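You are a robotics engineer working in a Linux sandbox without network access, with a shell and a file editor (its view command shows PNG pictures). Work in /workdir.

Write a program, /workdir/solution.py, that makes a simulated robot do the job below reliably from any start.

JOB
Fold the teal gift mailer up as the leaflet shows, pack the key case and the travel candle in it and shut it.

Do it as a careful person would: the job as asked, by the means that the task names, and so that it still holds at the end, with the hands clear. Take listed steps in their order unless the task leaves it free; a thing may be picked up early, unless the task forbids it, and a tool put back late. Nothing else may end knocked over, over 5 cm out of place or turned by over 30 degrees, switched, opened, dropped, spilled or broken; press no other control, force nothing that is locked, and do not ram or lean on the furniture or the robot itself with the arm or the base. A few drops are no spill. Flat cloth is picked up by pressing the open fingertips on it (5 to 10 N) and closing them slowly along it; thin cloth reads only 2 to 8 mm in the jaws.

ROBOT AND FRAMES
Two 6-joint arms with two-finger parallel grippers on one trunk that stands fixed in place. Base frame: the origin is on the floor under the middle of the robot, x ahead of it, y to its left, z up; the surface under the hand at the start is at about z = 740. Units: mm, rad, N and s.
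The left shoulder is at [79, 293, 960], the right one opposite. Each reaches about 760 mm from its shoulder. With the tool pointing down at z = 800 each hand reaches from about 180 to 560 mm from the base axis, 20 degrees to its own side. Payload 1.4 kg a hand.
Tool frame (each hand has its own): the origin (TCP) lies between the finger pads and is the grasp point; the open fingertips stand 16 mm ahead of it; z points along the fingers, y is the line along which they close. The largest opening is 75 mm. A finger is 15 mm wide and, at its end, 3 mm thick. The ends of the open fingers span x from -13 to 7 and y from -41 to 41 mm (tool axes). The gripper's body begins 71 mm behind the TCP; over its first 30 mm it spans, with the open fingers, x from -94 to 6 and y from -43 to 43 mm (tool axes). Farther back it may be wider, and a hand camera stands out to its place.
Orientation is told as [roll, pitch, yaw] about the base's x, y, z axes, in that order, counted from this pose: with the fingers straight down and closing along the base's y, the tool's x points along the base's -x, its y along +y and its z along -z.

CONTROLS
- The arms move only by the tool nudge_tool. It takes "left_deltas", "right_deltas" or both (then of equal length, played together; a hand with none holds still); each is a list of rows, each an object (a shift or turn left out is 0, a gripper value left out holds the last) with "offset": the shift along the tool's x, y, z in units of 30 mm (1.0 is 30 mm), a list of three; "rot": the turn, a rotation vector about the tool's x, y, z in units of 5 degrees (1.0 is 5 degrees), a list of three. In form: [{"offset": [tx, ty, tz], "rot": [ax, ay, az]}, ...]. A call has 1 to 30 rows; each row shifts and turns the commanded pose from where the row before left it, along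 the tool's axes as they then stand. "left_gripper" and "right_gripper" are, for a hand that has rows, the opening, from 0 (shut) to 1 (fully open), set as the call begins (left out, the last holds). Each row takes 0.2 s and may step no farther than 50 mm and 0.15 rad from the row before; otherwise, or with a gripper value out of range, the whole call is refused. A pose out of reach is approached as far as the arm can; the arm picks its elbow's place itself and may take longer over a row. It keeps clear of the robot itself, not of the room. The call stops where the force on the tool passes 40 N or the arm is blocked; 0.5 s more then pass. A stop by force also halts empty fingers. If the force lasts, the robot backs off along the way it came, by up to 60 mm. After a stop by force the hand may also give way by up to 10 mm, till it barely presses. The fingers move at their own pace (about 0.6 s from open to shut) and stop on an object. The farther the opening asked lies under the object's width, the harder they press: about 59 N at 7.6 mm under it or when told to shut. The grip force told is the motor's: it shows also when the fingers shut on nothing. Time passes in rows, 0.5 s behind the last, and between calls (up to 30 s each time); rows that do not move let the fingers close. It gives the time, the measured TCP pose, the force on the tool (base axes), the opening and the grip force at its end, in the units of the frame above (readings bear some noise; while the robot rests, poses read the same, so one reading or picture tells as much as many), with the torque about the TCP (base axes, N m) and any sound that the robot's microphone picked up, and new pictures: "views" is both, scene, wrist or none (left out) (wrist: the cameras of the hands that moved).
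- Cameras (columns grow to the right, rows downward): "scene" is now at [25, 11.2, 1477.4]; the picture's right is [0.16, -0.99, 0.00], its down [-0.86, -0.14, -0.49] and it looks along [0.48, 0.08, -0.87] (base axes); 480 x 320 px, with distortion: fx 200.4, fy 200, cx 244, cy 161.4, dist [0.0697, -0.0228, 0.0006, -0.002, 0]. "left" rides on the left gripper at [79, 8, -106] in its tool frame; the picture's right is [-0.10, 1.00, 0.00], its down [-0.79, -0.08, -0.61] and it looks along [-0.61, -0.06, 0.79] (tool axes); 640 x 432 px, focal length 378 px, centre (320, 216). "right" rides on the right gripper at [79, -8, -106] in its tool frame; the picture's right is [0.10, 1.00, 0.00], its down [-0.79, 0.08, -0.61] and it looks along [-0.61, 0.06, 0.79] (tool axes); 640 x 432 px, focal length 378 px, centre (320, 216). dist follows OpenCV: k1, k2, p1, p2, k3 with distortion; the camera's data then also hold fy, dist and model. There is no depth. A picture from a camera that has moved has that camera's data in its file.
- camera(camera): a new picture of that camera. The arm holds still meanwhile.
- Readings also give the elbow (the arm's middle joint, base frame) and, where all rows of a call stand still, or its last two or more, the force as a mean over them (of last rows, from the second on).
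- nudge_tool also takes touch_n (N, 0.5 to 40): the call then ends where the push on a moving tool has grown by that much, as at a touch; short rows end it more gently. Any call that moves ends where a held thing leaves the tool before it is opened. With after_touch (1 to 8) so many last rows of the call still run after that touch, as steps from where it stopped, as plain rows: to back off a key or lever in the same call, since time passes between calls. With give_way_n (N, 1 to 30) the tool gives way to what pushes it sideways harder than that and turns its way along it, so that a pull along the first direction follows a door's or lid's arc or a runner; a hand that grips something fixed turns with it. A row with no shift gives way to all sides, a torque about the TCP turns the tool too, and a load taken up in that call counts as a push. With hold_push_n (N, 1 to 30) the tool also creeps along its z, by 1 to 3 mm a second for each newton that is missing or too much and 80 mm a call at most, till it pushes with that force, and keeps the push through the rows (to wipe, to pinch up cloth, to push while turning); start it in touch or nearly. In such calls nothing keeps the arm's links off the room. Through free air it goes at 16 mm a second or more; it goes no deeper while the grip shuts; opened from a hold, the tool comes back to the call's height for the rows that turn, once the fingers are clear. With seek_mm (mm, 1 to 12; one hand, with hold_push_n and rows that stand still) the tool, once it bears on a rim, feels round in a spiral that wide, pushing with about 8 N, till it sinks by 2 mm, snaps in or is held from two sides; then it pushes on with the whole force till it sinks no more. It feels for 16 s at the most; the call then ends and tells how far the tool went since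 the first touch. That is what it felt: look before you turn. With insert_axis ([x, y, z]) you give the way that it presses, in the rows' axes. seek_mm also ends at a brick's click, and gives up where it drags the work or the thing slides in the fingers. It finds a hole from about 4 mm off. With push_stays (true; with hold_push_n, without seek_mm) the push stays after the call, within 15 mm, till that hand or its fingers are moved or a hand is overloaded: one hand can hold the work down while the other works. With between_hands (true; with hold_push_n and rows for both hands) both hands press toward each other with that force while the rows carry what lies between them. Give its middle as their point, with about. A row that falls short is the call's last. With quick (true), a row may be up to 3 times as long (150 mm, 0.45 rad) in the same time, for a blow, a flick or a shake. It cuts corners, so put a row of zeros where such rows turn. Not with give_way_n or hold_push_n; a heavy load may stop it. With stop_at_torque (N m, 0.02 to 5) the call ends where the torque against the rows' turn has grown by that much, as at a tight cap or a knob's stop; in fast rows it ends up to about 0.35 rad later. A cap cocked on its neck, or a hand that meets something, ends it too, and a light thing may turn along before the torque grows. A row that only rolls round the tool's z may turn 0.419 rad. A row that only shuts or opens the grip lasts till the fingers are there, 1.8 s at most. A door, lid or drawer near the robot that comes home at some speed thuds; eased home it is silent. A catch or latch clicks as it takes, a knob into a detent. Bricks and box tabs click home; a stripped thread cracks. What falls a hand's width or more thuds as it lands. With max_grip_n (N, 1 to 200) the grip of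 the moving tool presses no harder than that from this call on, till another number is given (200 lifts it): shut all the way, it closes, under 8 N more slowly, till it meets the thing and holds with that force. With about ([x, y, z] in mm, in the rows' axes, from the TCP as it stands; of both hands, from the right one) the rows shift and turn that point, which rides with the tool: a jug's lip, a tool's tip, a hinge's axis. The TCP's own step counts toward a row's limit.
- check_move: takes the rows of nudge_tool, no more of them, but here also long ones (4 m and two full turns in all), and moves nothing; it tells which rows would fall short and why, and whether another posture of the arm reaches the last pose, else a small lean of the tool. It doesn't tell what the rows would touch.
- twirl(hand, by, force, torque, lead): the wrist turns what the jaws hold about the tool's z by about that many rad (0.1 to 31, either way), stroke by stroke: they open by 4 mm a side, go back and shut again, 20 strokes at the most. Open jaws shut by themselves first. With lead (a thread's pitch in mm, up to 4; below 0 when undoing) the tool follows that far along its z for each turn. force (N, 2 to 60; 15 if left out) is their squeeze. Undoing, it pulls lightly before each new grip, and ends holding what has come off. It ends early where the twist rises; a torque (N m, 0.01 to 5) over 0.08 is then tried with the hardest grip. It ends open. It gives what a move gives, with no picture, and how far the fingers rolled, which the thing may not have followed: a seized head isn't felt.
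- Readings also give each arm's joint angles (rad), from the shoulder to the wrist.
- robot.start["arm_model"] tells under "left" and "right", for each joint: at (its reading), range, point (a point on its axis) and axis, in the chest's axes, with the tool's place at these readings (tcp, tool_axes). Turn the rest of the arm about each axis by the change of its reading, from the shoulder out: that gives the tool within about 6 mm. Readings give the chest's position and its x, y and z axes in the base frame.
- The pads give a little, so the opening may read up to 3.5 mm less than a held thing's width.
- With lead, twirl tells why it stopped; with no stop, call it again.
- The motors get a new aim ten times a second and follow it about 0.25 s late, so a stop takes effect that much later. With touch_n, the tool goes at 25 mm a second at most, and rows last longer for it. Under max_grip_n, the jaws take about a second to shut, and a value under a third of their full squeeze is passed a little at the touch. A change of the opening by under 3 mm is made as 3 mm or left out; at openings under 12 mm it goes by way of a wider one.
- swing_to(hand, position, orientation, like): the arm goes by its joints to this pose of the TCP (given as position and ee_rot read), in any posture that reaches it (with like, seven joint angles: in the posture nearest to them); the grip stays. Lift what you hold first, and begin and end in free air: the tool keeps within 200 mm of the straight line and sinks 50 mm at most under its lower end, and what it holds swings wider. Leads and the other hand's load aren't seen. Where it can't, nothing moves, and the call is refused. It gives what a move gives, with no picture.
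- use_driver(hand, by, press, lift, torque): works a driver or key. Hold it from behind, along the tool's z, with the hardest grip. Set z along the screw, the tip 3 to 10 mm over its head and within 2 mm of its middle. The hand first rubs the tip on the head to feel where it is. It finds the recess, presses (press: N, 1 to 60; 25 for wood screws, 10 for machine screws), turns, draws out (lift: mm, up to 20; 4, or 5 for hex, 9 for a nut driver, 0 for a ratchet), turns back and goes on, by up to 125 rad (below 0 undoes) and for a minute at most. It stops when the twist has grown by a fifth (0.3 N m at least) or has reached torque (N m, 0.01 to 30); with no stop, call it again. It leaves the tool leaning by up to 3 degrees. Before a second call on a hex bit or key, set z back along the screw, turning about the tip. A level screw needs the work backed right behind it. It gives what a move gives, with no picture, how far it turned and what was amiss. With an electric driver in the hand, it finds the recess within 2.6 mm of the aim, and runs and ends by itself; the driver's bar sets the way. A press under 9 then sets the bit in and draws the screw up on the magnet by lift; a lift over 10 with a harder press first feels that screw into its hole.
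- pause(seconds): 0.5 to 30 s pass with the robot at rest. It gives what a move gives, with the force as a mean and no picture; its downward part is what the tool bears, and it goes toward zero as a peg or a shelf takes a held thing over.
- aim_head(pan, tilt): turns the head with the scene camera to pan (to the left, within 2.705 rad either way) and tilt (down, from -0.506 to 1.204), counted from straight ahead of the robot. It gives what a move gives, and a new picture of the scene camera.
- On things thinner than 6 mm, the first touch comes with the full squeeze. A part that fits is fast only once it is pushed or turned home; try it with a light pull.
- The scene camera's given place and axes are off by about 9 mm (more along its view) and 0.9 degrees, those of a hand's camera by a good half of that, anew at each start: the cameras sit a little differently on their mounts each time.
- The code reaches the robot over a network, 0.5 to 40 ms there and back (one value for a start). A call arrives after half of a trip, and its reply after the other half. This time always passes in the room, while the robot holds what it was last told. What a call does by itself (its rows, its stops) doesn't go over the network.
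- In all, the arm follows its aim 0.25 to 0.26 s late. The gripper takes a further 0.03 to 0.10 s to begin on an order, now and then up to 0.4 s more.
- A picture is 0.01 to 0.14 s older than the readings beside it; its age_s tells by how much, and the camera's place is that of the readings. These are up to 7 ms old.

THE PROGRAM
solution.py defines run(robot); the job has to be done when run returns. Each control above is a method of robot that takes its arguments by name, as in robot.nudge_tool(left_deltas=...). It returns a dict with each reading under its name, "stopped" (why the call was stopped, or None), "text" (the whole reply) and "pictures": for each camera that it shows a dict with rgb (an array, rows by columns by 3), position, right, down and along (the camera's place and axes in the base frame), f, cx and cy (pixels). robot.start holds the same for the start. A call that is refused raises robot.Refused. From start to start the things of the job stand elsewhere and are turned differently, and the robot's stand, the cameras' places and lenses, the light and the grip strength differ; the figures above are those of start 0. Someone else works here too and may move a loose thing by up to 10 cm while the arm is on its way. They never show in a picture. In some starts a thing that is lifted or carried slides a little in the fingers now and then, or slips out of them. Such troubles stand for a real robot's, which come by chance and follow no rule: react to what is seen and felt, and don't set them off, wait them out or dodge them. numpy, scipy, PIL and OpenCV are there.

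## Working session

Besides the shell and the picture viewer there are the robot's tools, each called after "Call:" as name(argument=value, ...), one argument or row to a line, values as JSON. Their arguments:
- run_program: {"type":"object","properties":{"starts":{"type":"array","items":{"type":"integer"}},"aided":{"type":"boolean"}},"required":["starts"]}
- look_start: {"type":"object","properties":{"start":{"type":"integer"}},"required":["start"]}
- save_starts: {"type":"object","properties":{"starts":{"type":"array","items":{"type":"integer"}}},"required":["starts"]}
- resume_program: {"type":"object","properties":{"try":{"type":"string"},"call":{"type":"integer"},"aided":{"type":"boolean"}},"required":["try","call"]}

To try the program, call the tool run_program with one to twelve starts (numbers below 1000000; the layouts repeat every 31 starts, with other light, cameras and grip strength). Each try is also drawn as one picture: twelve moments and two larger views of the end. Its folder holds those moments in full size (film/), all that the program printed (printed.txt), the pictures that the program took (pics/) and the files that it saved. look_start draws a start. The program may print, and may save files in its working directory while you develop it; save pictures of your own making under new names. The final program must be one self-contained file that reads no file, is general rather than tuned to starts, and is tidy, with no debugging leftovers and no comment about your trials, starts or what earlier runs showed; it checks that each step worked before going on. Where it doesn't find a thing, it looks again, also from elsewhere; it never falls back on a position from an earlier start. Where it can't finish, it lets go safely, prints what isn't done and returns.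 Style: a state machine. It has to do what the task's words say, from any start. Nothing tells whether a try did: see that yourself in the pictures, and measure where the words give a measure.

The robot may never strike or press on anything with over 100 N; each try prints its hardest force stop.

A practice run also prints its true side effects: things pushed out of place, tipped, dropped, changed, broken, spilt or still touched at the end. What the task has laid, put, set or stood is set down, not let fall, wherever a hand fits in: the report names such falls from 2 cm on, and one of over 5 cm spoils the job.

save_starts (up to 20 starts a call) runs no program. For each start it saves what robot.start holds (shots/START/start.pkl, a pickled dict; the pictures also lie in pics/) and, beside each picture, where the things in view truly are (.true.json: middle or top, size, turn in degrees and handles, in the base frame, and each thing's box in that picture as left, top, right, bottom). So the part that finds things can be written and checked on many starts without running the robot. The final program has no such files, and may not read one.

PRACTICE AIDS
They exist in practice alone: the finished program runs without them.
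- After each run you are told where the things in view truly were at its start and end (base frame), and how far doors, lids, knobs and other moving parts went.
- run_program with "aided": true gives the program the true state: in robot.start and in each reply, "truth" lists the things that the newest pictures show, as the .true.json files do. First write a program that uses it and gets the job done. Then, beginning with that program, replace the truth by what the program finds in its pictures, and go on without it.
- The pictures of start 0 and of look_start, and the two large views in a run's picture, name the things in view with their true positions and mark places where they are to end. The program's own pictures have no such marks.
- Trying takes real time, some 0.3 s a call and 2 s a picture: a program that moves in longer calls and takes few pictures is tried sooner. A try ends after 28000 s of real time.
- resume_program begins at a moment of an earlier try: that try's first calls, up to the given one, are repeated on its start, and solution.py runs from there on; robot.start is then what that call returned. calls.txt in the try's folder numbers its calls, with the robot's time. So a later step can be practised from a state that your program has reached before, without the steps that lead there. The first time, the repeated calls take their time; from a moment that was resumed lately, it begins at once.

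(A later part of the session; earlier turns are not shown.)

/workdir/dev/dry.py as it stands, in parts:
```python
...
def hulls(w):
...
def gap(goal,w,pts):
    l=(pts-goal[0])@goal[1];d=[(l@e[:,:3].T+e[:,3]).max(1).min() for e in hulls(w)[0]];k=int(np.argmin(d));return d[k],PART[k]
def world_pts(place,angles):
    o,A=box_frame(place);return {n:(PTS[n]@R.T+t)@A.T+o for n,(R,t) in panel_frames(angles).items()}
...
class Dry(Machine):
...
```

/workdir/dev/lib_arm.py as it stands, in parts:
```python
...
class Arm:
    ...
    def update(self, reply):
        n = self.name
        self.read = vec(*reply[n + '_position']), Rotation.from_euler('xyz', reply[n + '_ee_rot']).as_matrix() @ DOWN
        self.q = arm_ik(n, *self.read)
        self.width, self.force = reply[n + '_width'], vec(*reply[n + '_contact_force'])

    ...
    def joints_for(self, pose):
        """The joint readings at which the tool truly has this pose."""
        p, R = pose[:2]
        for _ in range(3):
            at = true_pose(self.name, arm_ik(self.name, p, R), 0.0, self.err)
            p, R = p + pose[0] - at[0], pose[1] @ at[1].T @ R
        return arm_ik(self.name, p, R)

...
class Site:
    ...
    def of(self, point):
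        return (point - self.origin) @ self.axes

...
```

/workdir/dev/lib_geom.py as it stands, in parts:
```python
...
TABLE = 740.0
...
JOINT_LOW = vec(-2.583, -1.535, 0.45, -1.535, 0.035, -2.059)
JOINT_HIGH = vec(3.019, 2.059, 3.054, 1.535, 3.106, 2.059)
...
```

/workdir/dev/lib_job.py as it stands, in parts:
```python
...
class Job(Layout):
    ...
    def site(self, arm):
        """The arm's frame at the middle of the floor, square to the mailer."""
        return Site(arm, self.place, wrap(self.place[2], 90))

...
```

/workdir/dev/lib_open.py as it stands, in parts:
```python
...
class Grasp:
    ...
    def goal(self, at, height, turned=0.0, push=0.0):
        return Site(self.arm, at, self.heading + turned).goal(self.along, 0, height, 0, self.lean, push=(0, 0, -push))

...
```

```bash
cd /workdir; cat dev/lib_see.py dev/dry.py; cat /tmp/a4.py /tmp/a5.py /tmp/h3.py /tmp/h4.py /tmp/t6.py
```

```text
# ---------------------------------------------------------------- pictures

class View:
    """A picture with its camera. Hand cameras are placed by the arm's calibration."""

    def __init__(self, picture, arm=None):
        self.rgb = picture['rgb']
        self.f = vec(picture['f'], picture.get('fy', picture['f']))
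        self.centre = vec(picture['cx'], picture['cy'])
        self.dist = np.array(picture.get('dist', np.zeros(5)), float)
        self.arm = arm
        self.pos = np.array(picture['position'], float)
        self.axes = np.stack([picture['right'], picture['down'], picture['along']], 1)
        if arm:
            self.q, self.way, self.width = arm.q.copy(), arm.way.copy(), arm.width
            self.pos, self.axes = arm.camera_pose(self.q, self.way)
        image = self.rgb.astype(np.float32)
        bright = image.reshape(-1, 3)[::7]
        bright = bright[bright[:, 0] >= np.percentile(bright[:, 0], 93)].mean(0)
        self.image = image / bright
        self.grey = self.image.mean(-1)
        self.red = self.image[..., 0]
        self.hue = (self.image[..., 1:].mean(-1) - self.red) / (self.grey + 0.03)

    def project(self, points, pos=None, axes=None):
        local = (points - (self.pos if pos is None else pos)) @ (self.axes if axes is None else axes)
        uv = local[..., :2] / np.maximum(local[..., 2:], 5.0)
        if self.dist.any():
            r2 = np.minimum((uv ** 2).sum(-1, keepdims=True), 3.5)
            uv = uv * (1 + r2 * (self.dist[0] + r2 * self.dist[1]))
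        return uv * self.f + self.centre

    def sample(self, layer, uv):
        return map_coordinates(layer, [uv[..., 1], uv[..., 0]], order=1, cval=np.nan)

    def top_view(self, layer, grid):
        """The layer as it lies on a grid of points in the room; NaN outside the picture."""
        uv = self.project(grid).astype(np.float32)
        return cv2.remap(layer, uv[..., 0], uv[..., 1], cv2.INTER_LINEAR, borderValue=(np.nan,) * 3)


def plane_grid(centre, half, step, z):
    line = np.arange(-half, half + 0.1, step)
    x, y = np.meshgrid(centre[0] + line, centre[1] + line)
    return np.stack([x, y, np.full_like(x, z)], -1)


def image_normals(view, points, tangents, pos, axes):
    uv = view.project(points, pos, axes)
    t = unit(view.project(points + 0.1 * tangents, pos, axes) - uv)
    return uv, np.c_[-t[:, 1], t[:, 0]]


def find_steps(view, layer, uv, normals, radius):
    """Along each normal: where the layer rises most, by how much, and the point's offsets."""
    s = np.arange(-radius - 2, radius + 2.1, 0.5)
    values = view.sample(layer, uv[:, None] + normals[:, None] * s[:, None])
    rise = np.nan_to_num(values[:, 4:] - values[:, :-4])
    k = rise.argmax(1)
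    inside = (k > 0) & (k < rise.shape[1] - 1)
    k, i = np.clip(k, 1, rise.shape[1] - 2), np.arange(len(k))
    a, b, c = rise[i, k - 1], rise[i, k], rise[i, k + 1]
    offset = s[k + 2] + 0.25 * np.clip((c - a) / (2 * b - a - c + 1e-9), -1, 1)
    return uv + normals * offset[:, None], b * inside


def robust_step(residual, size, scale, spread, so_far):
    """One damped Gauss-Newton step; gives the step, the information matrix and the residuals."""
    r = residual(np.zeros(size))
    J = np.stack([(residual(0.01 * e) - r) / 0.01 for e in np.eye(size)], 1)
    step = np.zeros(size)
    for _ in range(4):
        w = 1 / (scale ** 2 + (r + J @ step) ** 2)
        info = (J.T * w) @ J
        step = np.linalg.solve(info + np.diag(spread ** -2.0), -(J.T * w) @ r - so_far / spread ** 2)
    return step, info, r + J @ step


def fit_mount(hand, views):
    """Where the camera sits on the hand, from the fingers' outline. None if they don't show clearly."""
    nominal = vec(79.47, 7.72 * SIDE[hand], -105.76)
    x, spread = np.zeros(6), vec(4, 4, 4, 0.5, 0.5, 0.5)

    def mount(x):
        return nominal + x[:3], turn(x[3:]) @ MOUNT_AXES[hand]

    for radius in (45, 35, 25, 15, 8, 4, 3, 3):
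        found = []
        for view in views:
            points, tangents = [], []
            for s in (1, -1):
                edge = (FINGER_EDGE + (0, view.width / 2, 0)) * (1, s, 1)
                for a, b, n in zip(edge[:-1], edge[1:], (0, 14, 10, 2, 6, 14)):
                    points += [a + (b - a) * (k + 1) / (n + 1) for k in range(n)]
                    tangents += [s * unit(b - a)] * n
            points = np.array(points)
            uv, normals = image_normals(view, points, np.array(tangents), *mount(x))
            at, rise = find_steps(view, view.image[..., 1], uv, normals, radius)
            good = (rise > 0.1) & (view.sample(view.image[..., 1], at - 2 * normals) < 0.42)
            found.append((view, points[good], normals[good], at[good]))
        step, _, r = robust_step(lambda d: np.concatenate(
            [((v.project(p, *mount(x + d)) - at) * n).sum(1) for v, p, n, at in found]), 6, radius / 4, spread, x)
        x = x + step
    return mount(x) if (np.abs(r) < 1).sum() > 55 * len(views) else None


def blank_mask(step, half, yaw):
    mask = np.zeros((2 * half + 1,) * 2, np.uint8)
    for _, _, _, outline in PANELS.values():
        cv2.fillPoly(mask, [np.round((outline @ rot_z(yaw)[:2, :2].T / step + half) * 8).astype(np.int32)], 1, shift=3)
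    return mask


def search_blank(view, centre, within, yaws, step=4.0):
    """The flat blank's (x, y, yaw) near centre that fits the picture best, and the share of it in view."""
    half = int(290 / step)
    grid = plane_grid(centre, half * step + step * np.ceil(within / step), step, TABLE + CARD)
    hue, grey = view.top_view(view.hue, grid), view.top_view(view.grey, grid)
    teal = hue > 0.4
    vote = teal.astype(np.float32) - ((hue < 0.2) & (grey > 0.55))
    best = None
    for yaw in yaws:
        mask = blank_mask(step, half, yaw)
        rim = cv2.dilate(mask, np.ones((7, 7), np.uint8)) - mask
        _, score, _, (i, j) = cv2.minMaxLoc(cv2.matchTemplate(vote, mask.astype(np.float32) - rim, cv2.TM_CCORR))
        if best is None or score > best[0]:
            seen = (teal[j:j + len(mask), i:i + len(mask)] * mask).sum() / mask.sum()
            best = (score, vec(*grid[j + half, i + half, :2], yaw), seen)
    return best[1], best[2]


def blank_rim():
    """Points on the flat blank's rim that have open table beside them, with the rim's direction."""
    mask, points, tangents = blank_mask(0.5, 600, 0), [], []
    for _, _, _, outline in PANELS.values():
        for a, b in zip(outline, np.roll(outline, -1, 0)):
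            length, t = np.linalg.norm(b - a), unit(b - a)
            for d in np.arange(1.5, length - 1.4, 2.5):
                beside = np.round((a + t * d + np.outer((1.5, 5), (t[1], -t[0]))) * 2 + 600).astype(int)
                if not mask[beside[:, 1], beside[:, 0]].any() and not (abs(a[0]) > 210 and abs(a[1] + t[1] * d) < 12):
                    points.append((*(a + t * d), CARD))
                    tangents.append((*t, 0))
    return np.array(points), np.array(tangents)


RIM = blank_rim()


def camera_over_blank(view, place):
    """The camera's pose in the flat blank's frame and its information matrix, or None."""
    origin, axes = box_frame(place)
    pos, R = axes.T @ (view.pos - origin), axes.T @ view.axes
    x, spread = np.zeros(6), vec(25, 25, 15, 5, 5, 5) if view.arm else vec(25, 25, 12, 0.6, 0.6, 3)
    for radius in (24, 16, 10, 6, 4, 3, 3) if view.arm else (6, 4, 3, 2, 2):
        uv, normals = image_normals(view, *RIM, pos + x[:3], turn(x[3:]) @ R)
        at, rise = find_steps(view, view.red, uv, normals, radius)
        good = (rise > 0.15) & (view.sample(view.hue, at - min(radius, 3) * normals) > 0.35) \
            & (view.sample(view.grey, at + min(radius, 5) * normals) > 0.45)
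        if good.sum() < 40:
            return None
        step, info, r = robust_step(lambda d: ((view.project(RIM[0][good], pos + (x + d)[:3], turn((x + d)[3:]) @ R)
                                                - at[good]) * normals[good]).sum(1), 6, radius / 4, spread, x)
        x = x + step
    if (np.abs(r) < 1).sum() < max(50, 0.7 * len(r)):
        return None
    return pos + x[:3], turn(x[3:]) @ R, info
# offline dry run: perfect arms, prints reach margins and clearances for each play()
import sys,pickle
src=''.join(open('/workdir/dev/'+f).read() for f in ('lib_geom.py','lib_see.py','lib_fit.py','lib_arm.py','lib_open.py','lib_job.py','lib_run.py') if __import__('os').path.exists('/workdir/dev/'+f))
exec(src)
from scipy.spatial import ConvexHull
np.set_printoptions(precision=1,suppress=True,linewidth=170)
def short(c): return c[:2] if isinstance(c, str) else ''.join(w[0] for w in c[0].split()) + 'LR'[c[1] > 0]
PTS={}
for n,(pa,at,ax,ol) in PANELS.items():
    g=np.stack(np.meshgrid(np.arange(ol[:,0].min(),ol[:,0].max(),6),np.arange(ol[:,1].min(),ol[:,1].max(),6)),-1).reshape(-1,2)
    g=[p for p in g if cv2.pointPolygonTest(ol.astype('f4'),tuple(map(float,p)),False)>0]
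    for a,b in zip(ol,np.roll(ol,-1,0)): g+=list(np.linspace(a,b,int(np.linalg.norm(b-a)/2.5)+2))
    PTS[n]=np.c_[np.array(g),np.full(len(g),1.3)]
HC={}
def hulls(w):
    w=round(w)
    if w not in HC:
        H=hand_hulls(w);pts=[]
        for h in H:
            c=ConvexHull(h)
            for s in c.simplices:
                for a,b in((0,1),(1,2),(0,2)):pts+=list(np.linspace(h[s[a]],h[s[b]],6))
        HC[w]=[ConvexHull(h).equations for h in H],np.unique(np.round(pts),axis=0)
    return HC[w]
PART=['tip','fing','tip','fing','rail','body','wrist','cam']
def gap(goal,w,pts):
    l=(pts-goal[0])@goal[1];d=[(l@e[:,:3].T+e[:,3]).max(1).min() for e in hulls(w)[0]];k=int(np.argmin(d));return d[k],PART[k]
def world_pts(place,angles):
    o,A=box_frame(place);return {n:(PTS[n]@R.T+t)@A.T+o for n,(R,t) in panel_frames(angles).items()}
class Fake:
    class Refused(Exception):pass
    def __init__(s):
        s.start=pickle.load(open('/workdir/shots/3/start.pkl','rb'))
class Dry(Machine):
    verbose=True
    def __init__(s,place,**angles):
        Machine.__init__(s,Fake());s.place=vec(*place);s.play=s.body.play=s.fake_play;s.body.settle=lambda*a,**k:None;s.t=0;s.body.pause=s.fake_pause;s.body.look=lambda*a:None
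        for a in s.arms:a.goal=Site(a).goal(330,300,140);a.q=a.joints_for(a.goal)
    def fake_pause(s,t):s.t+=t
    def trace(s,label,*m):
        if s.verbose:print('--',label,round(s.t))
    def look_over(s,*a,**k):pass
    def confirm(s,*a,**k):pass
    def fake_play(s,*paths,**o):
        n=max(1,*(len(p.goals) for p in paths));s.t+=0.2*n+0.5*np.ceil(n/30);W=world_pts(s.place,s.angles);out=[]
        for p in paths:
            p.wait(n-len(p.goals))
            if p.grip is not None:p.arm.width=max(p.grip,4.5*('max_grip_n' in o))
        G={a:[a.goal]*n for a in s.arms};G.update({p.arm:p.goals for p in paths})
        for p in paths:
            a=p.arm;Q=np.array([a.joints_for(g) for g in p.goals]);m=np.minimum(Q-JOINT_LOW,JOINT_HIGH-Q);k,j=np.unravel_index(m.argmin(),m.shape)
            t=f'{a.name[0].upper()}'
            if m.min()<0.15:t+=f' JOINT{j+1} {m.min():.2f}@{k}'
            C=[arm_chain(a.name,q+a.jacobian(q)@g[2]/JOINT_STIFFNESS)[-1] for q,g in zip(Q,p.goals)]
            for nm,at,top in (('WRISTX',(-44,0,-166.3),975),('CAMX',(79,0,-106),900)):
                wx=min([999]+[x[0] for x in (c[0]+c[1]@at for c in C) if x[2]<top])
                if wx<220:t+=f' {nm} {wx:.0f}'
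            low=min(((hulls(a.width)[1][hulls(a.width)[1][:,2]<-20]@g[1].T+g[0])[:,2].min()-TABLE) for g in p.goals)
            if low<22:t+=f' low {low:.0f}'
            for name,pts in W.items():
                if np.ptp(pts[:,2])<3 and pts[:,2].max()<TABLE+4:continue
                d=[gap(g,a.width,pts) for g in p.goals];k=int(np.argmin([x[0] for x in d]))
                if d[k][0]<9:t+=f' {short(name)}:{d[k][1]} {d[k][0]-1.3:.0f}@{k}'
            out.append(t)
        d=[min(gap(l,s.left.width,hulls(s.right.width)[1]@r[1].T+r[0])[0],gap(r,s.right.width,hulls(s.left.width)[1]@l[1].T+l[0])[0]) for l,r in zip(G[s.left],G[s.right])]
        wr=min(np.linalg.norm((l[0]-44*l[1][:,0]-166.3*l[1][:,2])-(r[0]-44*r[1][:,0]-166.3*r[1][:,2])) for l,r in zip(G[s.left],G[s.right]))
        if min(d)<70 or wr<170:out.append(f'HANDS {min(d):.0f}@{np.argmin(d)} wr {wr:.0f}')
        for p in paths:p.arm.goal=p.end;p.arm.q=p.arm.q_goal=p.arm.joints_for(p.end)
        if s.verbose:print(f'   n={n}',' | '.join(out))

SHOTS=[]
def draw(j,goals=None,label='',views=((0,15),(90,8),(0,89)),size=330,sc=0.72):
    """orthographic pictures (azimuth from the robot's side, elevation) of box and hands"""
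    o,A=box_frame(j.place);polys=[]
    for n,(R,t) in panel_frames(j.angles).items():
        P=(np.c_[PANELS[n][3],np.full(len(PANELS[n][3]),1.3)]@R.T+t)@A.T+o;polys.append((P,(120,110,20),True))
    for a,col in ((j.left,(60,60,220)),(j.right,(60,160,60))):
        g=(goals or {}).get(a,a.goal)
        for h in hand_hulls(a.width):polys.append((h@g[1].T+g[0],col,False))
    ims=[]
    for az,el in views:
        V=rot_z(az)@rot_y(el);im=np.full((size,size,3),255,'uint8');c=o+(0,0,90)
        for P,col,fill in polys:
            q=(P-c)@V;uv=np.round((np.c_[-q[:,1],-q[:,2]]*sc+size/2)*4).astype('i4')
            if not fill:uv=cv2.convexHull(uv)
            ov=im.copy();cv2.fillPoly(ov,[uv],col,shift=2);im=cv2.addWeighted(ov,0.13,im,0.87,0);cv2.polylines(im,[uv],True,col,1,cv2.LINE_AA,2)
        ims.append(im)
    im=np.vstack(ims);cv2.putText(im,label,(3,14),0,0.5,(0,0,0),1);SHOTS.append(im)
def save_shots():cv2.imwrite('/workdir/v/a.png',np.hstack(SHOTS))
exec(open('/workdir/dev/dry.py').read())
ims=[]
for s in (12,13,15,16,17,18):
    L,P=pickle.load(open(f'/workdir/runs/073_start{s}/log.pkl','rb'))
    T=open(f'/workdir/runs/073_start{s}/trace.txt').read().split('\n');k=[i for i,t in enumerate(T) if 'profile' in t][0];n=int(T[k].split()[0])
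    print(s,T[k-2][:70],'\n  ',T[k-1][:70],'\n  ',T[k][:100])
    p=[p for p in P if p['n']==n][0];e=L[p['log']]
    j=Dry(e['job']['place']);a=j.right;a.__dict__.update(e['arms']['right']);v=View(p,a);site=j.site(a)
    im=(255*(p['rgb']/255.)**0.7).astype('uint8')[...,::-1].copy()
    for u in(-35,35):
        for z in range(30,131,10):
            uv=v.project(site.origin+site.axes@vec(u,-80,z));cv2.circle(im,tuple(int(x) for x in uv),1,(0,0,255) if z!=60 else(0,255,255),-1)
    ims.append(im[::-1,::-1][60:330,130:530])
cv2.imwrite('/workdir/v/a.png',np.vstack([np.hstack(ims[:3]),np.hstack(ims[3:])]))
exec(open('/workdir/dev/dry.py').read())
for s in (12,15,16,17,4):
    L,P=pickle.load(open(f'/workdir/runs/073_start{s}/log.pkl','rb'))
    T=open(f'/workdir/runs/073_start{s}/trace.txt').read().split('\n');lab={}
    for t in T:
        w=t.split()
        if w and w[0]=='==':lab[int(w[1])]=w[2]
        elif len(w)>2 and w[0].isdigit() and w[2] in('down','packed','gripped'):lab[int(w[0])]=w[2]
    n0=min(n for n,l in lab.items() if l=='pack');last={};out=[];box=None
    for e in L:
        tr={t['name']:t for t in e['reply'].get('truth') or []};box=tr.get('teal gift mailer',box)
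        for k in('travel candle','key case'):
            if k in tr and e['n']>n0:
                d=(vec(*tr[k]['centre'])-box['centre'])@rot_z(box['yaw']+90)
                if abs(d[1])<80 and d[2]<14 and (k not in last or np.abs(d-last[k])[:2].max()>2.2):
                    last[k]=d;out.append(f"{e['n']}({lab[max(n for n in lab if n<=e['n'])]}) {k[0]} {d[0]:.0f},{d[1]:.0f}")
    print(s,'; '.join(out))
    print('   ',[t.split('|')[0].split('fr=')[0][9:60] for t in T if any(k in t for k in(' down [','gripped','close look')) and t.split()[0].isdigit() and int(t.split()[0])>n0])
exec(open('/workdir/dev/dry.py').read())
j=Dry((424,0,-90));j.angles.update({'front':89,'back':89})
for s in(1,-1):j.angles.update({('front ear',s):89,('back ear',s):89,('outer',s):90,('top',s):80,('inner',s):100})
j.check_hold=lambda*a:None
print([a.reaches([Site(a).goal(380,570,240)],0.1) for a in j.arms],[a.reaches([Site(a).goal(360,420,240)],0.1) for a in j.arms])
it=j.items[1];j.left.width=44
j.left.goal=Grasp(j.left,22,30,-7).goal(vec(483,330),18);j.right.goal=Site(j.right).goal(280,490,240)
j.put_in(j.left,it,1);j.play(j.aside(j.left))
j.left.goal=Grasp(j.left,22,30,-7).goal(vec(483,330),18)
j.put_in(j.left,j.items[0],-1);j.play(j.aside(j.left))
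exec(open('/workdir/dev/dry.py').read())
j=Dry((394,-25,-90));j.angles.update({'front':89,'back':89,'lid':90,'tuck':90})
for s in(1,-1):j.angles.update({('front ear',s):89,('back ear',s):89,('outer',s):90,('top',s):80,('inner',s):100,('wing',s):90})
j.play(*(j.aside(a) for a in j.arms))
try:j.lid_gap(j.right)
except Exception as e:print(e)
j.play(j.aside(j.right))
j=Dry((424,0,-90));j.angles.update({'front':83,'back':72})
for s in(1,-1):j.angles.update({('front ear',s):89,('back ear',s):89})
j.angles.update({('outer',1):47,('top',1):44,('inner',1):52});j.hands_off()
try:j.hold_lid(j.left)
except Failure as e:print(e)
j.play(j.left.path().to(j.site(j.left).goal(50,67,104,-90,62,0)));j.angles['back']=91
j.roll_side_again(j.right)
exec(open('/workdir/dev/dry.py').read())
j=Dry(eval(sys.argv[1]))
for a in j.arms:a.goal=Site(a).goal(280,490,240)
for st in sys.argv[2].split(','):
    print('=====',st);getattr(j,st)()
```

```bash
cd /workdir; for s in 12 15 16; do echo "#### $s"; awk '/== .* shut/{c++} c==1' runs/073_start$s/trace.txt | sed -E 's/(fr|ba|oL|oR|tL|tR|iL|iR|feL|feR|beL|beR)=[-0-9]+ ?//g' | cut -c1-170; done; python3 /tmp/a5.py
```

```text
#### 12
== 324 shut
327 626s over tuck [ 14.   10.2 201.2] tu=56 wR=96 | [404.3 -16.3 -89.3] 
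328 628s down 0.00 56.00 [ 19.1  11.  185. ] [ 19.1 183.5] tu=56 wR=96 | [404.3 -16.3 -89.3] 
329 629s down 1.00 75 [ 13.8  11.1 171.8] [ 11.3 171. ] li=5 tu=66 wR=96 | [404.3 -16.3 -89.3] 
330 630s down 2.00 92 [  6.7  11.6 160.6] [  8.  158.5] li=8 tu=84 wR=96 | [404.3 -16.3 -89.3] 
331 631s down 2.00 108 [  3.8  12.2 148.6] [ 10.  147.6] li=9 tu=102 wR=96 | [404.3 -16.3 -89.3] 
332 632s beak 4.00 116 [ 38.6  12.6 139.8] [ 47.1 142. ] 38.20 li=12 tu=111 wR=96 | [404.3 -16.3 -89.3] 
333 633s beak 14.00 116 [ 27.2  13.1 135.7] [ 32.9 140. ] 38.20 li=15 tu=116 wR=96 | [404.3 -16.3 -89.3] 
334 634s beak 24.00 116 [ 14.1  13.3 130.6] [ 19.4 135.5] 38.40 li=25 tu=116 wR=96 | [404.3 -16.3 -89.3] 
335 636s beak 34.00 116 [  1.7  13.4 123.1] [  6.8 128.8] 38.40 li=36 tu=116 wR=96 | [404.  -16.3 -89.3] 
336 637s beak 44.00 116 [-10.4  13.4 110.6] [ -4.5 120. ] 38.40 li=48 tu=114 wR=96 | [404.  -16.3 -89.3] 
337 639s beak 54.00 116 [-19.7  13.6  97.6] [-14.  109.4] 38.40 li=60 tu=112 wR=96 | [404.7 -16.3 -89.3] 
338 640s beak 64.00 116 [-24.3  12.5  91.9] [-21.5  97.3] 38.20 li=65 tu=113 wR=96 | [406.3 -15.7 -89.3] 
339 642s tuck let go [-24.4  13.4  92.1] li=66 tu=105 wR=96 | [405.7 -16.  -88.9] 
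340 644s shut [-29.   11.1  59. ] li=91 tu=88 wR=96 | [405.7 -16.  -88.9] 
341 646s pressed [-31.2  13.   57.3] li=91 tu=88 wR=96 | [405.7 -16.  -88.9] 
344 651s fit [400.5 -20.8 -90.4] 0.95 105 |
346 655s profile [np.float64(62.0), np.float64(62.5)] li=91 | [405.7 -16.  -89.1] 
FAIL 346 the mailer is not to be seen from the side
#### 15
== 315 shut
319 634s over tuck [ 13.9  10.7 201. ] tu=54 wR=96 | [399.3 -15.  -88.9] 
320 635s down 0.00 56.00 [ 19.9  10.1 185.3] [ 19.1 183.5] tu=55 wR=96 | [399.3 -15.  -88.9] 
321 636s down 1.00 75 [ 14.8  10.9 175.9] [ 11.3 171. ] li=4 tu=63 wR=96 | [399.3 -15.  -88.9] 
322 638s down 2.00 92 [ 11.2  11.6 163.2] [  8.  158.5] li=8 tu=76 wR=96 | [399.3 -15.  -88.9] 
323 638s down 2.00 108 [  9.   11.8 154.1] [ 10.  147.6] li=10 tu=95 wR=96 | [399.3 -15.  -88.9] 
324 640s beak 4.00 116 [ 42.9  12.7 146. ] [ 47.1 142. ] 38.10 li=12 tu=107 wR=96 | [399.3 -15.  -88.9] 
325 641s beak 14.00 116 [ 27.4  12.4 141.3] [ 32.9 140. ] 38.10 li=23 tu=110 wR=96 | [399.3 -15.  -88.9] 
326 642s beak 24.00 116 [  6.5  12.9 127.4] [ 19.4 135.5] 38.10 li=39 tu=107 wR=96 | [399.3 -15.  -88.9] 
327 644s beak 34.00 116 [ -2.2  12.5 118.5] [  6.8 128.8] 38.10 li=43 tu=103 wR=96 | [405.7 -14.  -87.9] 
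328 645s beak 44.00 116 [-11.4  13.  104.3] [ -4.5 120. ] 38.40 li=56 tu=100 wR=96 | [408.7 -13.7 -87.5] 
329 646s beak 54.00 116 [-18.5  12.8  93.7] [-14.  109.4] 38.40 li=64 tu=96 wR=96 | [411.3 -13.7 -87.1] 
330 648s beak 64.00 116 [-23.5  11.7  84. ] [-21.5  97.3] 38.40 li=72 tu=90 wR=96 | [416.3 -13.  -86.8] 
331 650s tuck let go [-25.9  12.9  90.5] li=70 tu=63 wR=96 | [415.7 -14.  -86.8] 
332 652s shut [-22.5   6.8  67. ] li=85 tu=56 wR=96 | [415.7 -14.  -86.8] 
333 653s pressed [-21.4   9.1  64.4] li=86 tu=50 wR=96 | [415.7 -14.  -86.8] 
336 659s fit [418.7 -17.3 -87.9] 0.91 123  |
338 663s profile [np.float64(125.5), np.float64(74.5)] li=49 tu=51 wR=96 | [415.8 -14.  -86.7] 
FAIL 338 the lid is not shut
#### 16
== 308 shut
312 610s over tuck [ 16.5  10.  204.8] tu=55 wL=93 wR=96 | [407.3 -18.  -89.9] 
313 612s down 0.00 56.00 [ 21.5   9.1 183.8] [ 19.1 183.5] tu=55 wL=93 wR=96 | [407.3 -18.  -89.9] 
314 613s down 1.00 75 [ 17.4   9.8 177.9] [ 11.3 171. ] li=3 tu=61 wL=93 wR=96 | [407.3 -18.  -89.9] 
315 614s down 2.00 92 [ 13.2  10.8 164.6] [  8.  158.5] li=8 tu=74 wL=93 wR=96 | [407.3 -18.  -89.9] 
316 615s down 2.00 108 [ 12.4  10.1 157.6] [ 10.  147.6] li=9 tu=88 wL=93 wR=96 | [407.3 -18.  -89.9] 
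317 616s beak 4.00 116 [ 41.2   9.8 143.4] [ 47.1 142. ] 38.20 li=7 tu=109 wL=93 wR=96 | [407.3 -18.  -89.9] 
318 618s beak 14.00 116 [ 31.7  10.8 142.1] [ 32.9 140. ] 38.20 li=12 tu=112 wL=93 wR=96 | [407.3 -18.  -89.9] 
319 619s beak 24.00 116 [ 18.8  10.2 137.9] [ 19.4 135.5] 38.20 li=20 tu=114 wL=93 wR=96 | [407.3 -18.  -89.9] 
320 620s beak 34.00 116 [  6.   10.  130.8] [  6.8 128.8] 38.20 li=30 tu=114 wL=93 wR=96 | [407.3 -18.  -89.9] 
321 622s beak 44.00 116 [ -6.1   9.  115.7] [ -4.5 120. ] 38.60 li=43 tu=115 wL=93 wR=96 | [409.3 -17.  -89.9] 
322 623s beak 54.00 116 [-14.9   8.8 103.1] [-14.  109.4] 38.40 li=55 tu=114 wL=93 wR=96 | [410.7 -17.  -90.1] 
323 625s beak 64.00 116 [-22.9  10.1  89.3] [-21.5  97.3] 35.50 li=67 tu=112 wL=93 wR=96 | [411.7 -17.  -90.1] 
324 627s tuck let go [-24.7  11.3  94.5] li=65 tu=105 wL=93 wR=96 | [411.6 -18.  -89.8] 
325 630s shut [-19.1   5.   70. ] li=82 tu=97 wL=93 wR=96 | [411.6 -18.  -89.8] 
326 631s pressed [-16.1   7.2  67.5] li=82 tu=97 wL=93 wR=96 | [411.6 -18.  -89.8] 
329 636s fit [406.6 -18.  -89.6] 0.95 144  | [412. -18. -90.] 
331 640s profile [np.float64(71.5), np.float64(63.0)] li=82 tu=97 wL=93 wR=96 | [411.6 -18.  -89.8] 
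FAIL 331 the mailer is not to be seen from the side
12 242(down) t -12,-31; 264(down) k -3,30
    ['close look travel candle right 0.00 30 [ 399.9 -391', 'gripped [ 400.2 -392.6  744.8] 48.00 ', 'down [-10.8  33.7   7. ] 48.00 ', 'close look key case left 0.00 30 [412.8 376.5   0. ', 'gripped [406.7 374.6 748.6] 43.20 ', 'down [-4.8 30.3 11.2] 43.20 ']
15 234(down) t -12,-32; 255(down) k -4,32; 310(tuck_flap) k -4,29; 329(down) k -6,31; 331(down) t -15,-31; 349(down) k -9,32
    ['close look travel candle right 0.00 30 [ 401.1 -388', 'gripped [ 404.5 -388.3  746.8] 48.00 ', 'down [-5.8 33.1  8.4] 48.00 ', 'close look key case left -6.00 30 [381.  381.   -7.', 'gripped [371.  383.1 745.5] 43.80 ', 'down [-8.3 31.4  8.1] 43.80 ']
16 224(down) t -17,-31; 248(down) k -12,34; 324(down) t -19,-30; 337(shut) k -10,34; 359(shut) k -9,36
    ['close look travel candle right 0.00 30 [ 404.1 -389', 'gripped [ 408.3 -389.3  746.2] 48.30 ', 'down [-9.5 31.1  8.6] 48.30 ', 'close look key case left -33.00 30 [453.9 384.6 -36', 'gripped [447.5 387.6 746.5] 43.50 ', 'down [-9.9 32.3 11.6] 43.50 ']
17 232(down) t -12,-29; 256(down) k -10,35; 258(packed) k -9,32; 329(down) t -15,-29
    ['close look travel candle right 0.00 30 [ 396.3 -387', 'gripped [ 398.  -386.1  746.2] 48.30 ', 'down [-6.5 29.1 14.9] 47.70 ', 'close look key case left -84.00 30 [426.3 386.1 -85', 'gripped [424.7 390.7 746.6] 43.50 ', 'down [-11.4  34.2   7. ] 43.50 ']
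4 252(down) t -12,-30; 276(down) k -7,31; 302(right_wing) t -28,-30; 302(right_wing) k -13,29; 304(right_wing) t -25,-31
    ['close look travel candle right 40.00 30 [ 307.5 -34', 'gripped [ 307.  -340.7  746.8] 47.80 ', 'down [-7.  28.7 11.3] 47.80 ', 'close look key case left 0.00 30 [402.3 370.5   0. ', 'gripped [394.5 370.8 745.3] 43.60 ', 'down [-9.2 32.3  7.4] 43.60 ']
```

```bash
cd /workdir; awk '/== .* right_wall/{c++} c>=1' runs/073_start4/trace.txt | cut -c1-230 | head -120
```

```text
== 139 right_wall
141 333s fit [423.3   3.1 -90.5] 0.77 fr=79 ba=72 feL=89 beL=82 feR=89 beR=84 | [425.6   7.  -91. ] 
146 347s under [-26.2 203.9  13.7] fr=79 ba=72 feL=89 beL=82 oR=5 tR=4 iR=4 feR=89 beR=84 | [425.6   7.  -91. ] 
147 350s upright fr=79 ba=72 feL=89 beL=82 oR=76 tR=7 iR=6 feR=89 beR=84 | [425.6   7.  -91. ] 
148 352s let go fr=79 ba=72 feL=89 beL=82 oR=34 feR=89 beR=84 | [425.6   7.  -91. ] 
150 355s fit [423.4   3.7 -90.5] 0.91 71 34 feL=89 beL=82 oR=34 feR=89 beR=84 | [425.7   7.  -91. ] 
151 359s round lid ba=72 feL=89 beL=82 oR=34 | [425.6   7.  -91. ] 
152 362s pinched 2.50 ba=71 feL=89 beL=82 oR=34 | [425.9   6.4 -90.7] 1
153 365s lid held [47.6 68.5 99.7] fr=79 ba=89 feL=89 beL=82 | [422.4   7.7 -90.4] 
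154 368s nudged [-62.5  49.9  46.4] fr=90 ba=89 feL=89 beL=82 oR=34 feR=89 beR=84 | [422.4   7.6 -90.3] 
155 370s free fr=82 ba=89 feL=89 beL=82 oR=34 feR=89 | [422.4   7.6 -90.3] 
157 375s upright ba=89 feL=89 beL=82 oR=89 tR=5 iR=4 feR=89 beR=89 | [422.3   7.6 -90.8] 
158 377s rolled [-17.4  44.9  89.1] fr=82 ba=89 feL=89 beL=82 oR=90 tR=50 iR=14 feR=90 beR=90 | [422.3   7.5 -90.8] 
159 378s rolled [-16.4  39.6  56.5] fr=82 ba=89 feL=89 beL=82 oR=90 tR=82 iR=22 feR=90 beR=90 | [422.3   7.5 -90.8] 
160 379s down [-17.1  43.4  43.5] fr=83 ba=89 feL=89 beL=82 oR=90 tR=86 iR=36 feR=90 beR=90 | [422.3   7.5 -90.8] 
161 382s closing [-12.4  42.4  37.1] 49.00 fr=83 ba=89 feL=89 beL=82 oR=90 tR=89 iR=38 feR=90 beR=90 | [422.4   7.3 -90.3] 
162 383s closing [-10.4  48.1  28.2] 41.90 fr=84 ba=89 feL=89 beL=82 oR=90 tR=91 iR=48 feR=90 beR=90 | [422.4   7.5 -90.3] 
163 384s closing [-10.2  57.4  24.5] 32.00 fr=84 ba=89 feL=89 beL=82 oR=90 tR=92 iR=59 feR=90 beR=90 | [422.4   7.5 -90.3] 
165 386s closing [-10.3  73.1  24.7] 15.70 fr=82 ba=89 feL=89 beL=82 oR=89 tR=75 iR=96 feR=89 beR=89 | [422.3   8.3 -90.8] 
166 388s roll 7 [-9.  73.9 25.4] 16.70 fr=82 ba=89 feL=89 beL=82 oR=90 tR=72 iR=100 feR=90 beR=90 | [422.7   7.  -89.9] 
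167 390s roll 11 [-10.3  77.9  20.1] 15.10 fr=82 ba=88 li=2 feL=89 beL=82 oR=90 tR=70 iR=110 feR=90 beR=90 | [423.4   8.  -89.8] 
FAIL 168 stopped in row 3 (right hand): the arm was blocked; the commanded pose is now the measured one
== 174 right_wall
175 405s fit [418.6   7.6 -87.9] 0.98 80 50 20 iR=61 | [421.  11. -88.] 
176 410s round lid fr=82 ba=81 feL=89 beL=82 beR=84 | [421.4  10.7 -88.3] 
177 413s pinched 2.40 fr=82 ba=78 feL=88 beL=82 beR=84 | [413.6  10.  -87.8] 
178 415s lid held [42.5 65.8 96.8] fr=82 ba=88 li=2 feL=88 beL=82 beR=84 | [410.8  12.  -88. ] 
179 419s nudged [-69.2  57.6  41.2] fr=92 ba=88 li=2 feL=88 beL=82 oR=51 iR=60 feR=88 beR=84 | [410.8  12.  -88. ] 
180 421s free fr=82 ba=88 li=2 feL=88 beL=82 oR=51 iR=60 feR=88 | [410.8  12.  -88. ] 
181 425s upright again [-12.8  89.   50.7] fr=82 ba=88 li=2 feL=88 beL=82 oR=90 iR=61 feR=90 beR=90 | [409.6  12.3 -88.3] 
182 426s narrowed [-14.1  89.   47.7] fr=82 ba=87 li=2 feL=88 beL=82 wL=2 oR=88 iR=61 feR=89 beR=89 | [408.6  14.  -89. ] 
183 428s down [-13.5  41.3  46.7] fr=83 ba=87 li=2 feL=88 beL=82 wL=2 oR=86 iR=79 feR=97 beR=89 | [408.8  14.  -88.7] 
184 429s closing [-14.6  45.6  37.1] 46.90 fr=83 ba=87 li=2 feL=88 beL=82 oR=85 iR=82 feR=88 beR=89 | [408.8  14.  -88.7] 
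185 431s closing [-19.5  58.2  14.8] 41.90 fr=82 ba=87 li=2 feL=88 beL=82 oR=88 iR=88 feR=89 beR=89 | [408.6  13.5 -88.3] 
186 432s closing [-17.8  62.8  14.2] 32.00 fr=82 ba=87 li=2 feL=88 beL=82 oR=89 iR=92 feR=89 beR=89 | [408.6  13.5 -88.3] 
187 433s closing [-13.4  72.9  23.5] 17.20 fr=82 ba=87 li=2 feL=88 beL=82 oR=89 iR=100 feR=89 beR=89 | [409.7  13.  -87.8] 
188 435s roll 7 [-12.   73.6  23.4] 17.80 fr=82 ba=87 li=2 feL=88 beL=82 oR=90 iR=104 feR=90 beR=90 | [410.2  12.5 -87.3] 
189 436s roll 11 [-11.1  77.8  23.1] 17.40 fr=82 ba=87 li=2 feL=88 beL=82 oR=90 iR=109 feR=90 beR=90 | [410.4  12.5 -87.1] 
190 437s roll 14 [-11.   79.4  20.9] 18.20 fr=82 ba=87 li=2 feL=88 beL=82 oR=90 iR=104 feR=90 beR=90 | [410.4  12.5 -87.1] 
191 438s roll 17 [-11.3  79.5  20.6] 19.10 fr=82 ba=87 li=2 feL=88 beL=82 oR=90 iR=103 feR=90 beR=90 | [410.4  12.5 -87.1] 
   SOUND 192 heard: click
192 440s roll 20 [-11.   79.8  20.3] 20.20 fr=82 ba=87 li=2 feL=88 beL=82 oR=90 iR=101 feR=90 beR=90 | [410.4  12.5 -87.1] 
193 442s out fr=88 ba=88 feL=88 beL=82 oR=90 iR=100 feR=89 beR=89 | [410.2  12.5 -87.3] 
194 444s open fr=88 ba=88 feL=88 beL=82 oR=90 iR=100 feR=89 beR=89 | [410.2  12.5 -87.3] 
195 445s away fr=88 ba=88 oR=90 iR=100 feR=89 beR=89 | [410.2  12.5 -87.3] 
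197 448s fit [408.    8.5 -86.8] 0.95 87 89 feL=88 beL=82 oR=90 tR=79 iR=100 feR=89 beR=89 | [410.   12.7 -87.3] 
== 197 left_wall
199 450s fit [408.1   9.1 -86.8] 0.71 fr=88 ba=88 feL=88 beL=82 oR=90 tR=79 iR=100 feR=89 beR=89 | [410.2  12.5 -87.3] 
206 465s under [-32.7 201.3  15.6] fr=88 ba=88 oL=7 tL=5 iL=5 feL=88 oR=90 tR=79 iR=100 feR=89 beR=89 | [412.2  14.2 -87.3] 
207 468s upright fr=88 ba=88 oL=78 tL=7 iL=6 feL=88 oR=90 tR=79 iR=100 feR=89 beR=89 | [412.2  14.2 -87.3] 
208 470s let go fr=88 ba=88 oL=35 feL=88 oR=90 tR=79 iR=100 feR=89 beR=89 | [412.2  14.2 -87.3] 
210 473s fit [409.9  10.  -87. ] 0.95 88 34 oL=35 feL=88 beL=82 oR=90 tR=79 iR=100 feR=89 beR=89 | [412.   14.  -87.3] 
211 478s round lid fr=88 ba=88 oR=90 tR=79 iR=100 feR=89 beR=89 | [412.2  14.3 -87.3] 
212 481s pinched 2.40 fr=88 ba=88 oR=90 tR=79 iR=100 feR=89 beR=89 | [404.8  12.3 -86.9] 1
213 482s lid held [46.4 71.3 94.4] fr=88 ba=89 oR=90 tR=79 iR=100 feR=89 beR=89 | [402.7  11.3 -87.2] 
215 487s upright oL=89 tL=4 iL=4 feL=89 beL=89 oR=90 tR=79 iR=100 beR=89 | [402.7  11.3 -87.1] 
216 489s rolled [-22.1  48.6  88. ] oL=90 tL=47 iL=13 feL=90 beL=90 oR=90 tR=79 iR=100 beR=89 | [403.   11.3 -86.8] 
217 491s rolled [-22.2  45.   53. ] oL=87 tL=97 iL=12 feL=89 beL=89 oR=90 tR=79 iR=100 beR=89 | [403.   11.3 -86.8] 
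218 492s down [-20.7  44.   44.1] fr=88 oL=88 tL=99 iL=20 feL=89 beL=89 oR=90 tR=79 iR=100 beR=89 | [402.9  11.5 -86.9] 
219 493s closing [-18.3  43.3  35.2] 48.00 fr=88 oL=88 tL=99 iL=29 feL=89 beL=89 oR=90 tR=79 iR=100 beR=89 | [403.4  11.9 -87. ] 
220 495s closing [-15.2  48.5  25.6] 42.10 fr=88 oL=90 tL=99 iL=40 feL=90 beL=90 oR=90 tR=79 iR=100 beR=89 | [403.4  11.7 -87.1] 
221 496s closing [-13.6  57.2  24.1] 32.20 fr=88 oL=90 tL=99 iL=50 feL=90 beL=90 oR=90 tR=79 iR=100 beR=89 | [403.4  11.1 -87.1] 
223 498s closing [-7.  73.4 26. ] 17.40 fr=88 li=2 oL=89 tL=77 iL=93 feL=89 beL=89 oR=90 tR=79 iR=100 beR=89 | [407.1  11.4 -88.1] 
224 500s roll 7 [-6.4 73.9 25.2] 17.50 fr=88 li=2 oL=90 tL=73 iL=98 feL=90 beL=90 oR=90 tR=79 iR=100 beR=89 | [408.1  12.  -88.8] 
225 502s roll 11 [-7.1 75.3 23.4] 17.80 fr=88 oL=90 tL=70 iL=103 feL=90 beL=90 oR=90 tR=79 iR=100 beR=89 | [408.1  12.  -88.8] 
226 503s roll 14 [-8.1 77.9 21.2] 17.50 fr=88 li=2 oL=90 tL=70 iL=108 feL=90 beL=90 oR=90 tR=79 iR=100 beR=89 | [407.9  12.  -88.8] 
227 504s roll 17 [-8.7 79.5 19.8] 18.00 fr=88 li=2 oL=90 tL=74 iL=106 feL=90 beL=90 oR=90 tR=79 iR=100 beR=89 | [407.9  12.  -88.8] 
   SOUND 228 heard: click
228 505s roll 20 [-8.7 80.2 18.7] 19.30 fr=88 li=2 oL=90 tL=80 iL=100 feL=90 beL=90 oR=90 tR=79 iR=100 beR=89 | [407.9  12.  -88.8] 
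229 507s out oL=90 tL=80 iL=99 feL=89 beL=89 oR=90 tR=79 iR=100 beR=89 | [406.7  11.7 -88.3] 
230 509s open oL=90 tL=80 iL=99 feL=89 beL=89 oR=90 tR=79 iR=100 beR=89 | [406.7  11.7 -88.3] 
231 510s away fr=89 ba=89 oL=90 tL=80 iL=99 feL=89 beL=89 tR=79 | [406.7  11.7 -88.2] 
233 513s fit [404.7   8.1 -88. ] 0.95 88 88 oL=90 tL=80 iL=99 feL=89 beL=89 oR=90 tR=79 iR=100 feR=90 beR=89 | [406.7  11.7 -88.3] 
== 233 pack
234 513s filled 0 oL=90 tL=80 iL=99 feL=89 beL=89 oR=90 tR=79 iR=100 feR=90 beR=89 | [406.7  11.7 -88.3] 
235 513s item travel candle [ 306.9 -347.4    0. ] 0.65 oL=90 tL=80 iL=99 feL=89 beL=89 oR=90 tR=79 iR=100 feR=90 beR=89 | [406.7  11.7 -88.3]  [ 307. -342.  749. -115.]
238 516s close look travel candle right 40.00 30 [ 307.5 -343.8    0. ] 0.75 fr=89 ba=89 oR=90 tR=79 iR=100 feR=90 beR=89 | [406.6  11.5 -88.3]  [ 307. -342.  749. -115.]
242 519s last look travel candle [ 307.5 -343.2    0. ] 0.69 fr=89 ba=89 iL=99 oR=90 tR=79 iR=100 feR=90 beR=89 | [406.6  11.5 -88.3]  [ 307. -342.  749. -115.]
244 523s gripped [ 307.  -340.7  746.8] 47.80 fr=89 ba=89 iL=99 oR=90 tR=79 iR=100 feR=90 beR=89 | [406.6  11.5 -88.3] 
247 526s fit [404.5   7.8 -87.9] 0.96 fr=89 ba=89 tL=80 iL=99 oR=90 tR=79 iR=100 feR=90 beR=89 | [406.6  11.5 -88.3] 
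251 531s over box [-4.5 28.7 99.3] fr=89 ba=89 tL=80 iL=99 oR=90 tR=79 iR=100 feR=90 beR=89 | [406.6  11.5 -88.3] 
252 534s down [-7.  28.7 11.3] 47.80 fr=89 ba=89 oL=90 tL=80 iL=99 beL=89 oR=90 tR=79 iR=100 feR=90 beR=89 | [406.6  11.6 -88.3] 
254 538s packed fr=89 ba=89 tL=80 iL=99 oR=90 tR=79 iR=100 feR=89 beR=89 | [406.3  10.3 -88.2] 
256 540s fit [403.6   6.5 -87.5] 0.95  | [406.  10. -88.] 
== 256 pack
257 540s filled 1668  | [406.  10. -88.] 
258 540s item key case [396.3 371.4   0. ] 0.76  | [406.  10. -88.]  [400. 374. 748.   1.]
261 543s close look key case left 0.00 30 [402.3 370.5   0. ] 0.84 fr=89 ba=89 tL=80 iL=99 | [406.3  10.3 -88.2]  [400. 374. 748.   1.]
266 546s last look key case [399.3 369.    3. ] 0.77 fr=89 ba=89 tL=80 iL=99 tR=79 iR=100 | [406.3  10.3 -88.2]  [400. 374. 748.   1.]
268 551s gripped [394.5 370.8 745.3] 43.60 fr=89 ba=89 tL=80 iL=99 iR=100 | [406.3  10.3 -88.2] 
271 554s fit [403.9   6.8 -87.7] 0.96 fr=89 ba=89 tL=80 iL=99 oR=90 tR=79 iR=100 | [406.3  10.3 -88.2] 
275 558s over box [ -4.9  29.4 100.3] fr=89 ba=89 tL=80 iL=99 oR=90 tR=79 iR=100 | [406.3  10.3 -88.2] 
276 561s down [-9.2 32.3  7.4] 43.60 fr=89 ba=89 tL=80 iL=99 oR=90 tR=79 iR=100 | [406.3  10.3 -88.2] 
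278 565s packed fr=89 ba=89 tL=80 iL=99 oR=90 tR=79 iR=100 | [406.3  10.3 -88.2] 
280 568s fit [403.6   6.8 -87.5] 0.96  | [406.  10. -88.] 
== 280 pack
281 568s filled 4620  | [406.  10. -88.] 
== 281 left_wing
284 575s wall held [-14.   90.2  49. ] 8.80 fr=89 ba=89 tL=80 iL=99 oR=90 tR=80 iR=101 | [406.4   9.  -87.8] 
285 575s fit [404.    7.1 -87.9] 0.91 fr=89 ba=89 tL=80 iL=99 oR=90 | [406.4   9.  -87.8] 
293 592s free fr=89 ba=89 tL=80 iL=99 wL=91 oR=90 | [406.7   9.  -87.8] 
298 597s fit [404.8   5.8 -87.4] 0.94 90 fr=89 ba=89 tL=80 iL=99 wL=91 oR=90 tR=79 iR=100 | [406.7   9.  -87.8] 
== 298 right_wing
FAIL 301 left hand out of reach, approached as far as the arm can: row 3 (row 3: the arm would meet the robot's body; short by 18.0 mm and 0.07 rad)
attempt 303 left hand out of reach, approached as far as the arm can: row 1 (row 1: the arm would meet the robot's body; short by 15.0 mm and 0.0 rad)
== 310 right_wing
311 617s fit [368.4  38.1 -78.4] 0.93 -1 tL=80 iL=99 wL=91 | [372.  41. -79.] 
FAIL 312 left hand out of reach, approached as far as the arm can: row 9 (row 9: the arm would meet the robot's body; short by 7.0 mm and 0.017 rad)
== 318 right_wing
319 627s fit [368.4  38.  -78.4] 0.94 -1 tL=80 iL=99 wL=91 | [372.  41. -79.] 
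FAIL 320 left hand out of reach, approached as far as the arm can: row 9 (row 9: the arm would meet the robot's body; short by 8.0 mm and 0.017 rad)
```

```bash
cd /workdir; cat > /tmp/b1.py <<'E'
exec(open('/workdir/dev/dry.py').read())
L,P=pickle.load(open('/workdir/runs/073_start4/log.pkl','rb'))
for e in L:
    if 298<=e['n']<=310 or 166<=e['n']<=169:
        r=e['reply'];kw=e['kw'];box=[t for t in r.get('truth') or [] if t['name']=='teal gift mailer']
        print(e['n'],e['name'],{k:(len(v) if isinstance(v,list) else v) for k,v in kw.items()},r.get('left_position'),r.get('left_width'),r.get('right_position'),r.get('right_contact_force'),(box[0]['centre'],box[0]['yaw']) if box else '',r.get('stopped'),[l[:200] for l in r['text'].split('\n') if 'reach' in l])
E
python3 /tmp/b1.py
```

```text
166 nudge_tool {'right_deltas': 6} [471.6, 84.4, 852.9] 2.5 [409.3, -85.7, 769.4] [-0.1, -2.7, 0.8] ([423.0, 7.0, 742.0], -90.0) None []
167 nudge_tool {'right_deltas': 4} [472.5, 85.1, 853.1] 2.5 [408.2, -89.1, 765.8] [-2.3, -2.5, 2.4] ([423.0, 8.0, 742.0], -90.0) None []
168 nudge_tool {'right_deltas': 3} [478.8, 91.5, 855.5] 2.6 [408.8, -81.4, 762.8] [-3.6, -4.8, 1.9] ([430.0, 12.0, 745.0], -91.0) stopped in row 3 (right hand): the arm was blocked; the commanded pose is now the measured one []
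169 nudge_tool {'right_deltas': 2, 'right_gripper': 0.448, 'max_grip_n': 200} [477.2, 88.9, 855.2] 2.5 [406.6, -84.7, 761.7] [-1.8, -1.5, 1.4] ([428.0, 10.0, 744.0], -91.0) None []
298 camera {'camera': 'scene'} None None None None ([407.0, 9.0, 741.0], -88.0) None []
299 nudge_tool {'left_deltas': 9, 'left_gripper': 0.48} [363.6, 86.5, 811.6] 36.0 [355.6, -218.4, 881.2] [-2.9, 0.2, -1.1] ([407.0, 9.0, 741.0], -88.0) None []
300 nudge_tool {'left_deltas': 3, 'left_gripper': 0.0, 'max_grip_n': 45} [365.1, 85.4, 811.3] 8.8 [355.7, -218.4, 881.2] [-3.6, 0.0, -0.3] ([407.0, 10.0, 742.0], -88.0) None []
301 nudge_tool {'left_deltas': 3} [361.0, 83.4, 806.8] 8.8 [355.8, -218.4, 881.2] [-3.0, 0.2, 0.0] ([407.0, 10.0, 741.0], -88.0) None ["left hand out of reach, approached as far as the arm can: row 3 (row 3: the arm would meet the robot's body; short by 18.0 mm and 0.07 rad)"]
302 nudge_tool {'left_deltas': 2, 'left_gripper': 0.33066666666666666, 'max_grip_n': 200} [350.8, 90.3, 794.1] 24.8 [355.9, -218.4, 881.3] [-2.6, -0.2, -0.4] ([403.0, 11.0, 757.0], -88.0) None []
303 nudge_tool {'left_deltas': 6} [350.8, 90.3, 794.1] 24.8 [355.9, -218.4, 881.3] [-2.8, 0.8, -0.6] ([403.0, 11.0, 757.0], -88.0) None ["left hand out of reach, approached as far as the arm can: row 1 (row 1: the arm would meet the robot's body; short by 15.0 mm and 0.0 rad)"]
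304 nudge_tool {'left_deltas': 5} [328.1, 114.9, 820.9] 24.8 [356.0, -218.4, 881.4] [-2.3, 0.4, -0.9] ([372.0, 41.0, 741.0], -79.0) None []
305 nudge_tool {'right_deltas': 2, 'right_gripper': 0.6906666666666667, 'max_grip_n': 200} [328.2, 114.9, 820.9] 24.8 [355.9, -217.8, 881.3] [-1.6, 0.3, -0.2] ([372.0, 41.0, 741.0], -79.0) None []
306 nudge_tool {'right_deltas': 7} [328.3, 114.9, 821.1] 24.8 [337.1, -230.8, 953.3] [0.6, 0.9, -1.8] ([372.0, 41.0, 741.0], -79.0) None []
307 nudge_tool {'left_deltas': 12} [292.3, 507.0, 1019.9] 24.8 [337.1, -230.8, 953.8] [0.4, 1.4, -1.5] ([372.0, 41.0, 741.0], -79.0) None []
308 swing_to {'hand': 'left', 'position': 3, 'orientation': 3, 'like': 7} [278.0, 506.8, 991.7] 24.8 [337.1, -230.8, 953.7] [0.1, 1.3, -1.1] ([372.0, 41.0, 741.0], -79.0) None []
309 nudge_tool {'right_deltas': 6} [277.8, 506.9, 991.8] 24.8 [292.3, -451.8, 989.3] [-3.9, 3.9, -4.0] ([372.0, 41.0, 741.0], -79.0) None []
310 swing_to {'hand': 'right', 'position': 3, 'orientation': 3, 'like': 7} [277.8, 506.9, 991.8] 24.8 [289.6, -453.4, 989.5] [1.6, 0.3, -0.9] ([372.0, 41.0, 741.0], -79.0) None []
```

```bash
cd /workdir; cat > /tmp/h5.py <<'E'
exec(open('/workdir/dev/dry.py').read())
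j=Dry((402,-20,-90));j.angles.update({'front':89,'back':89,'lid':0,'tuck':56})
for s in(1,-1):j.angles.update({('front ear',s):89,('back ear',s):89,('outer',s):90,('top',s):80,('inner',s):100,('wing',s):96})
a=j.left;site=j.site(a);a.width=0
W=world_pts(j.place,j.angles)
res=[]
for w in (10,):
 for yaw in range(-150,-59,15):
  for lean in range(10,71,10):
    for roll in range(-60,61,10):
        g=site.goal(56,w,35,yaw,lean,roll)
        q=a.joints_for(g);m=np.minimum(q-JOINT_LOW,JOINT_HIGH-q)
        if m.min()<0.15:continue
        l=(W['lid']-g[0])@g[1];d=gap(g,0,np.r_[W['lid'],W['wing',-1]])
        H=hulls(0)[1];P=H@g[1].T+g[0];low=P[H[:,2]<-20,2].min()-TABLE
        S=site.of(P);back=S[(S[:,2]<60)&(np.abs(S[:,1])<88),0].min()
        if d[0]>8 and low>20 and back>49: res.append((m.min(),yaw,lean,roll,d,low,back))
for r in sorted(res,key=lambda r:-r[0])[:30]:print(np.round(r[0],2),r[1:4],np.round(r[4][0]),r[4][1],round(r[5]),round(r[6],1))
E
python3 /tmp/h5.py
```

```text
(no output)
```

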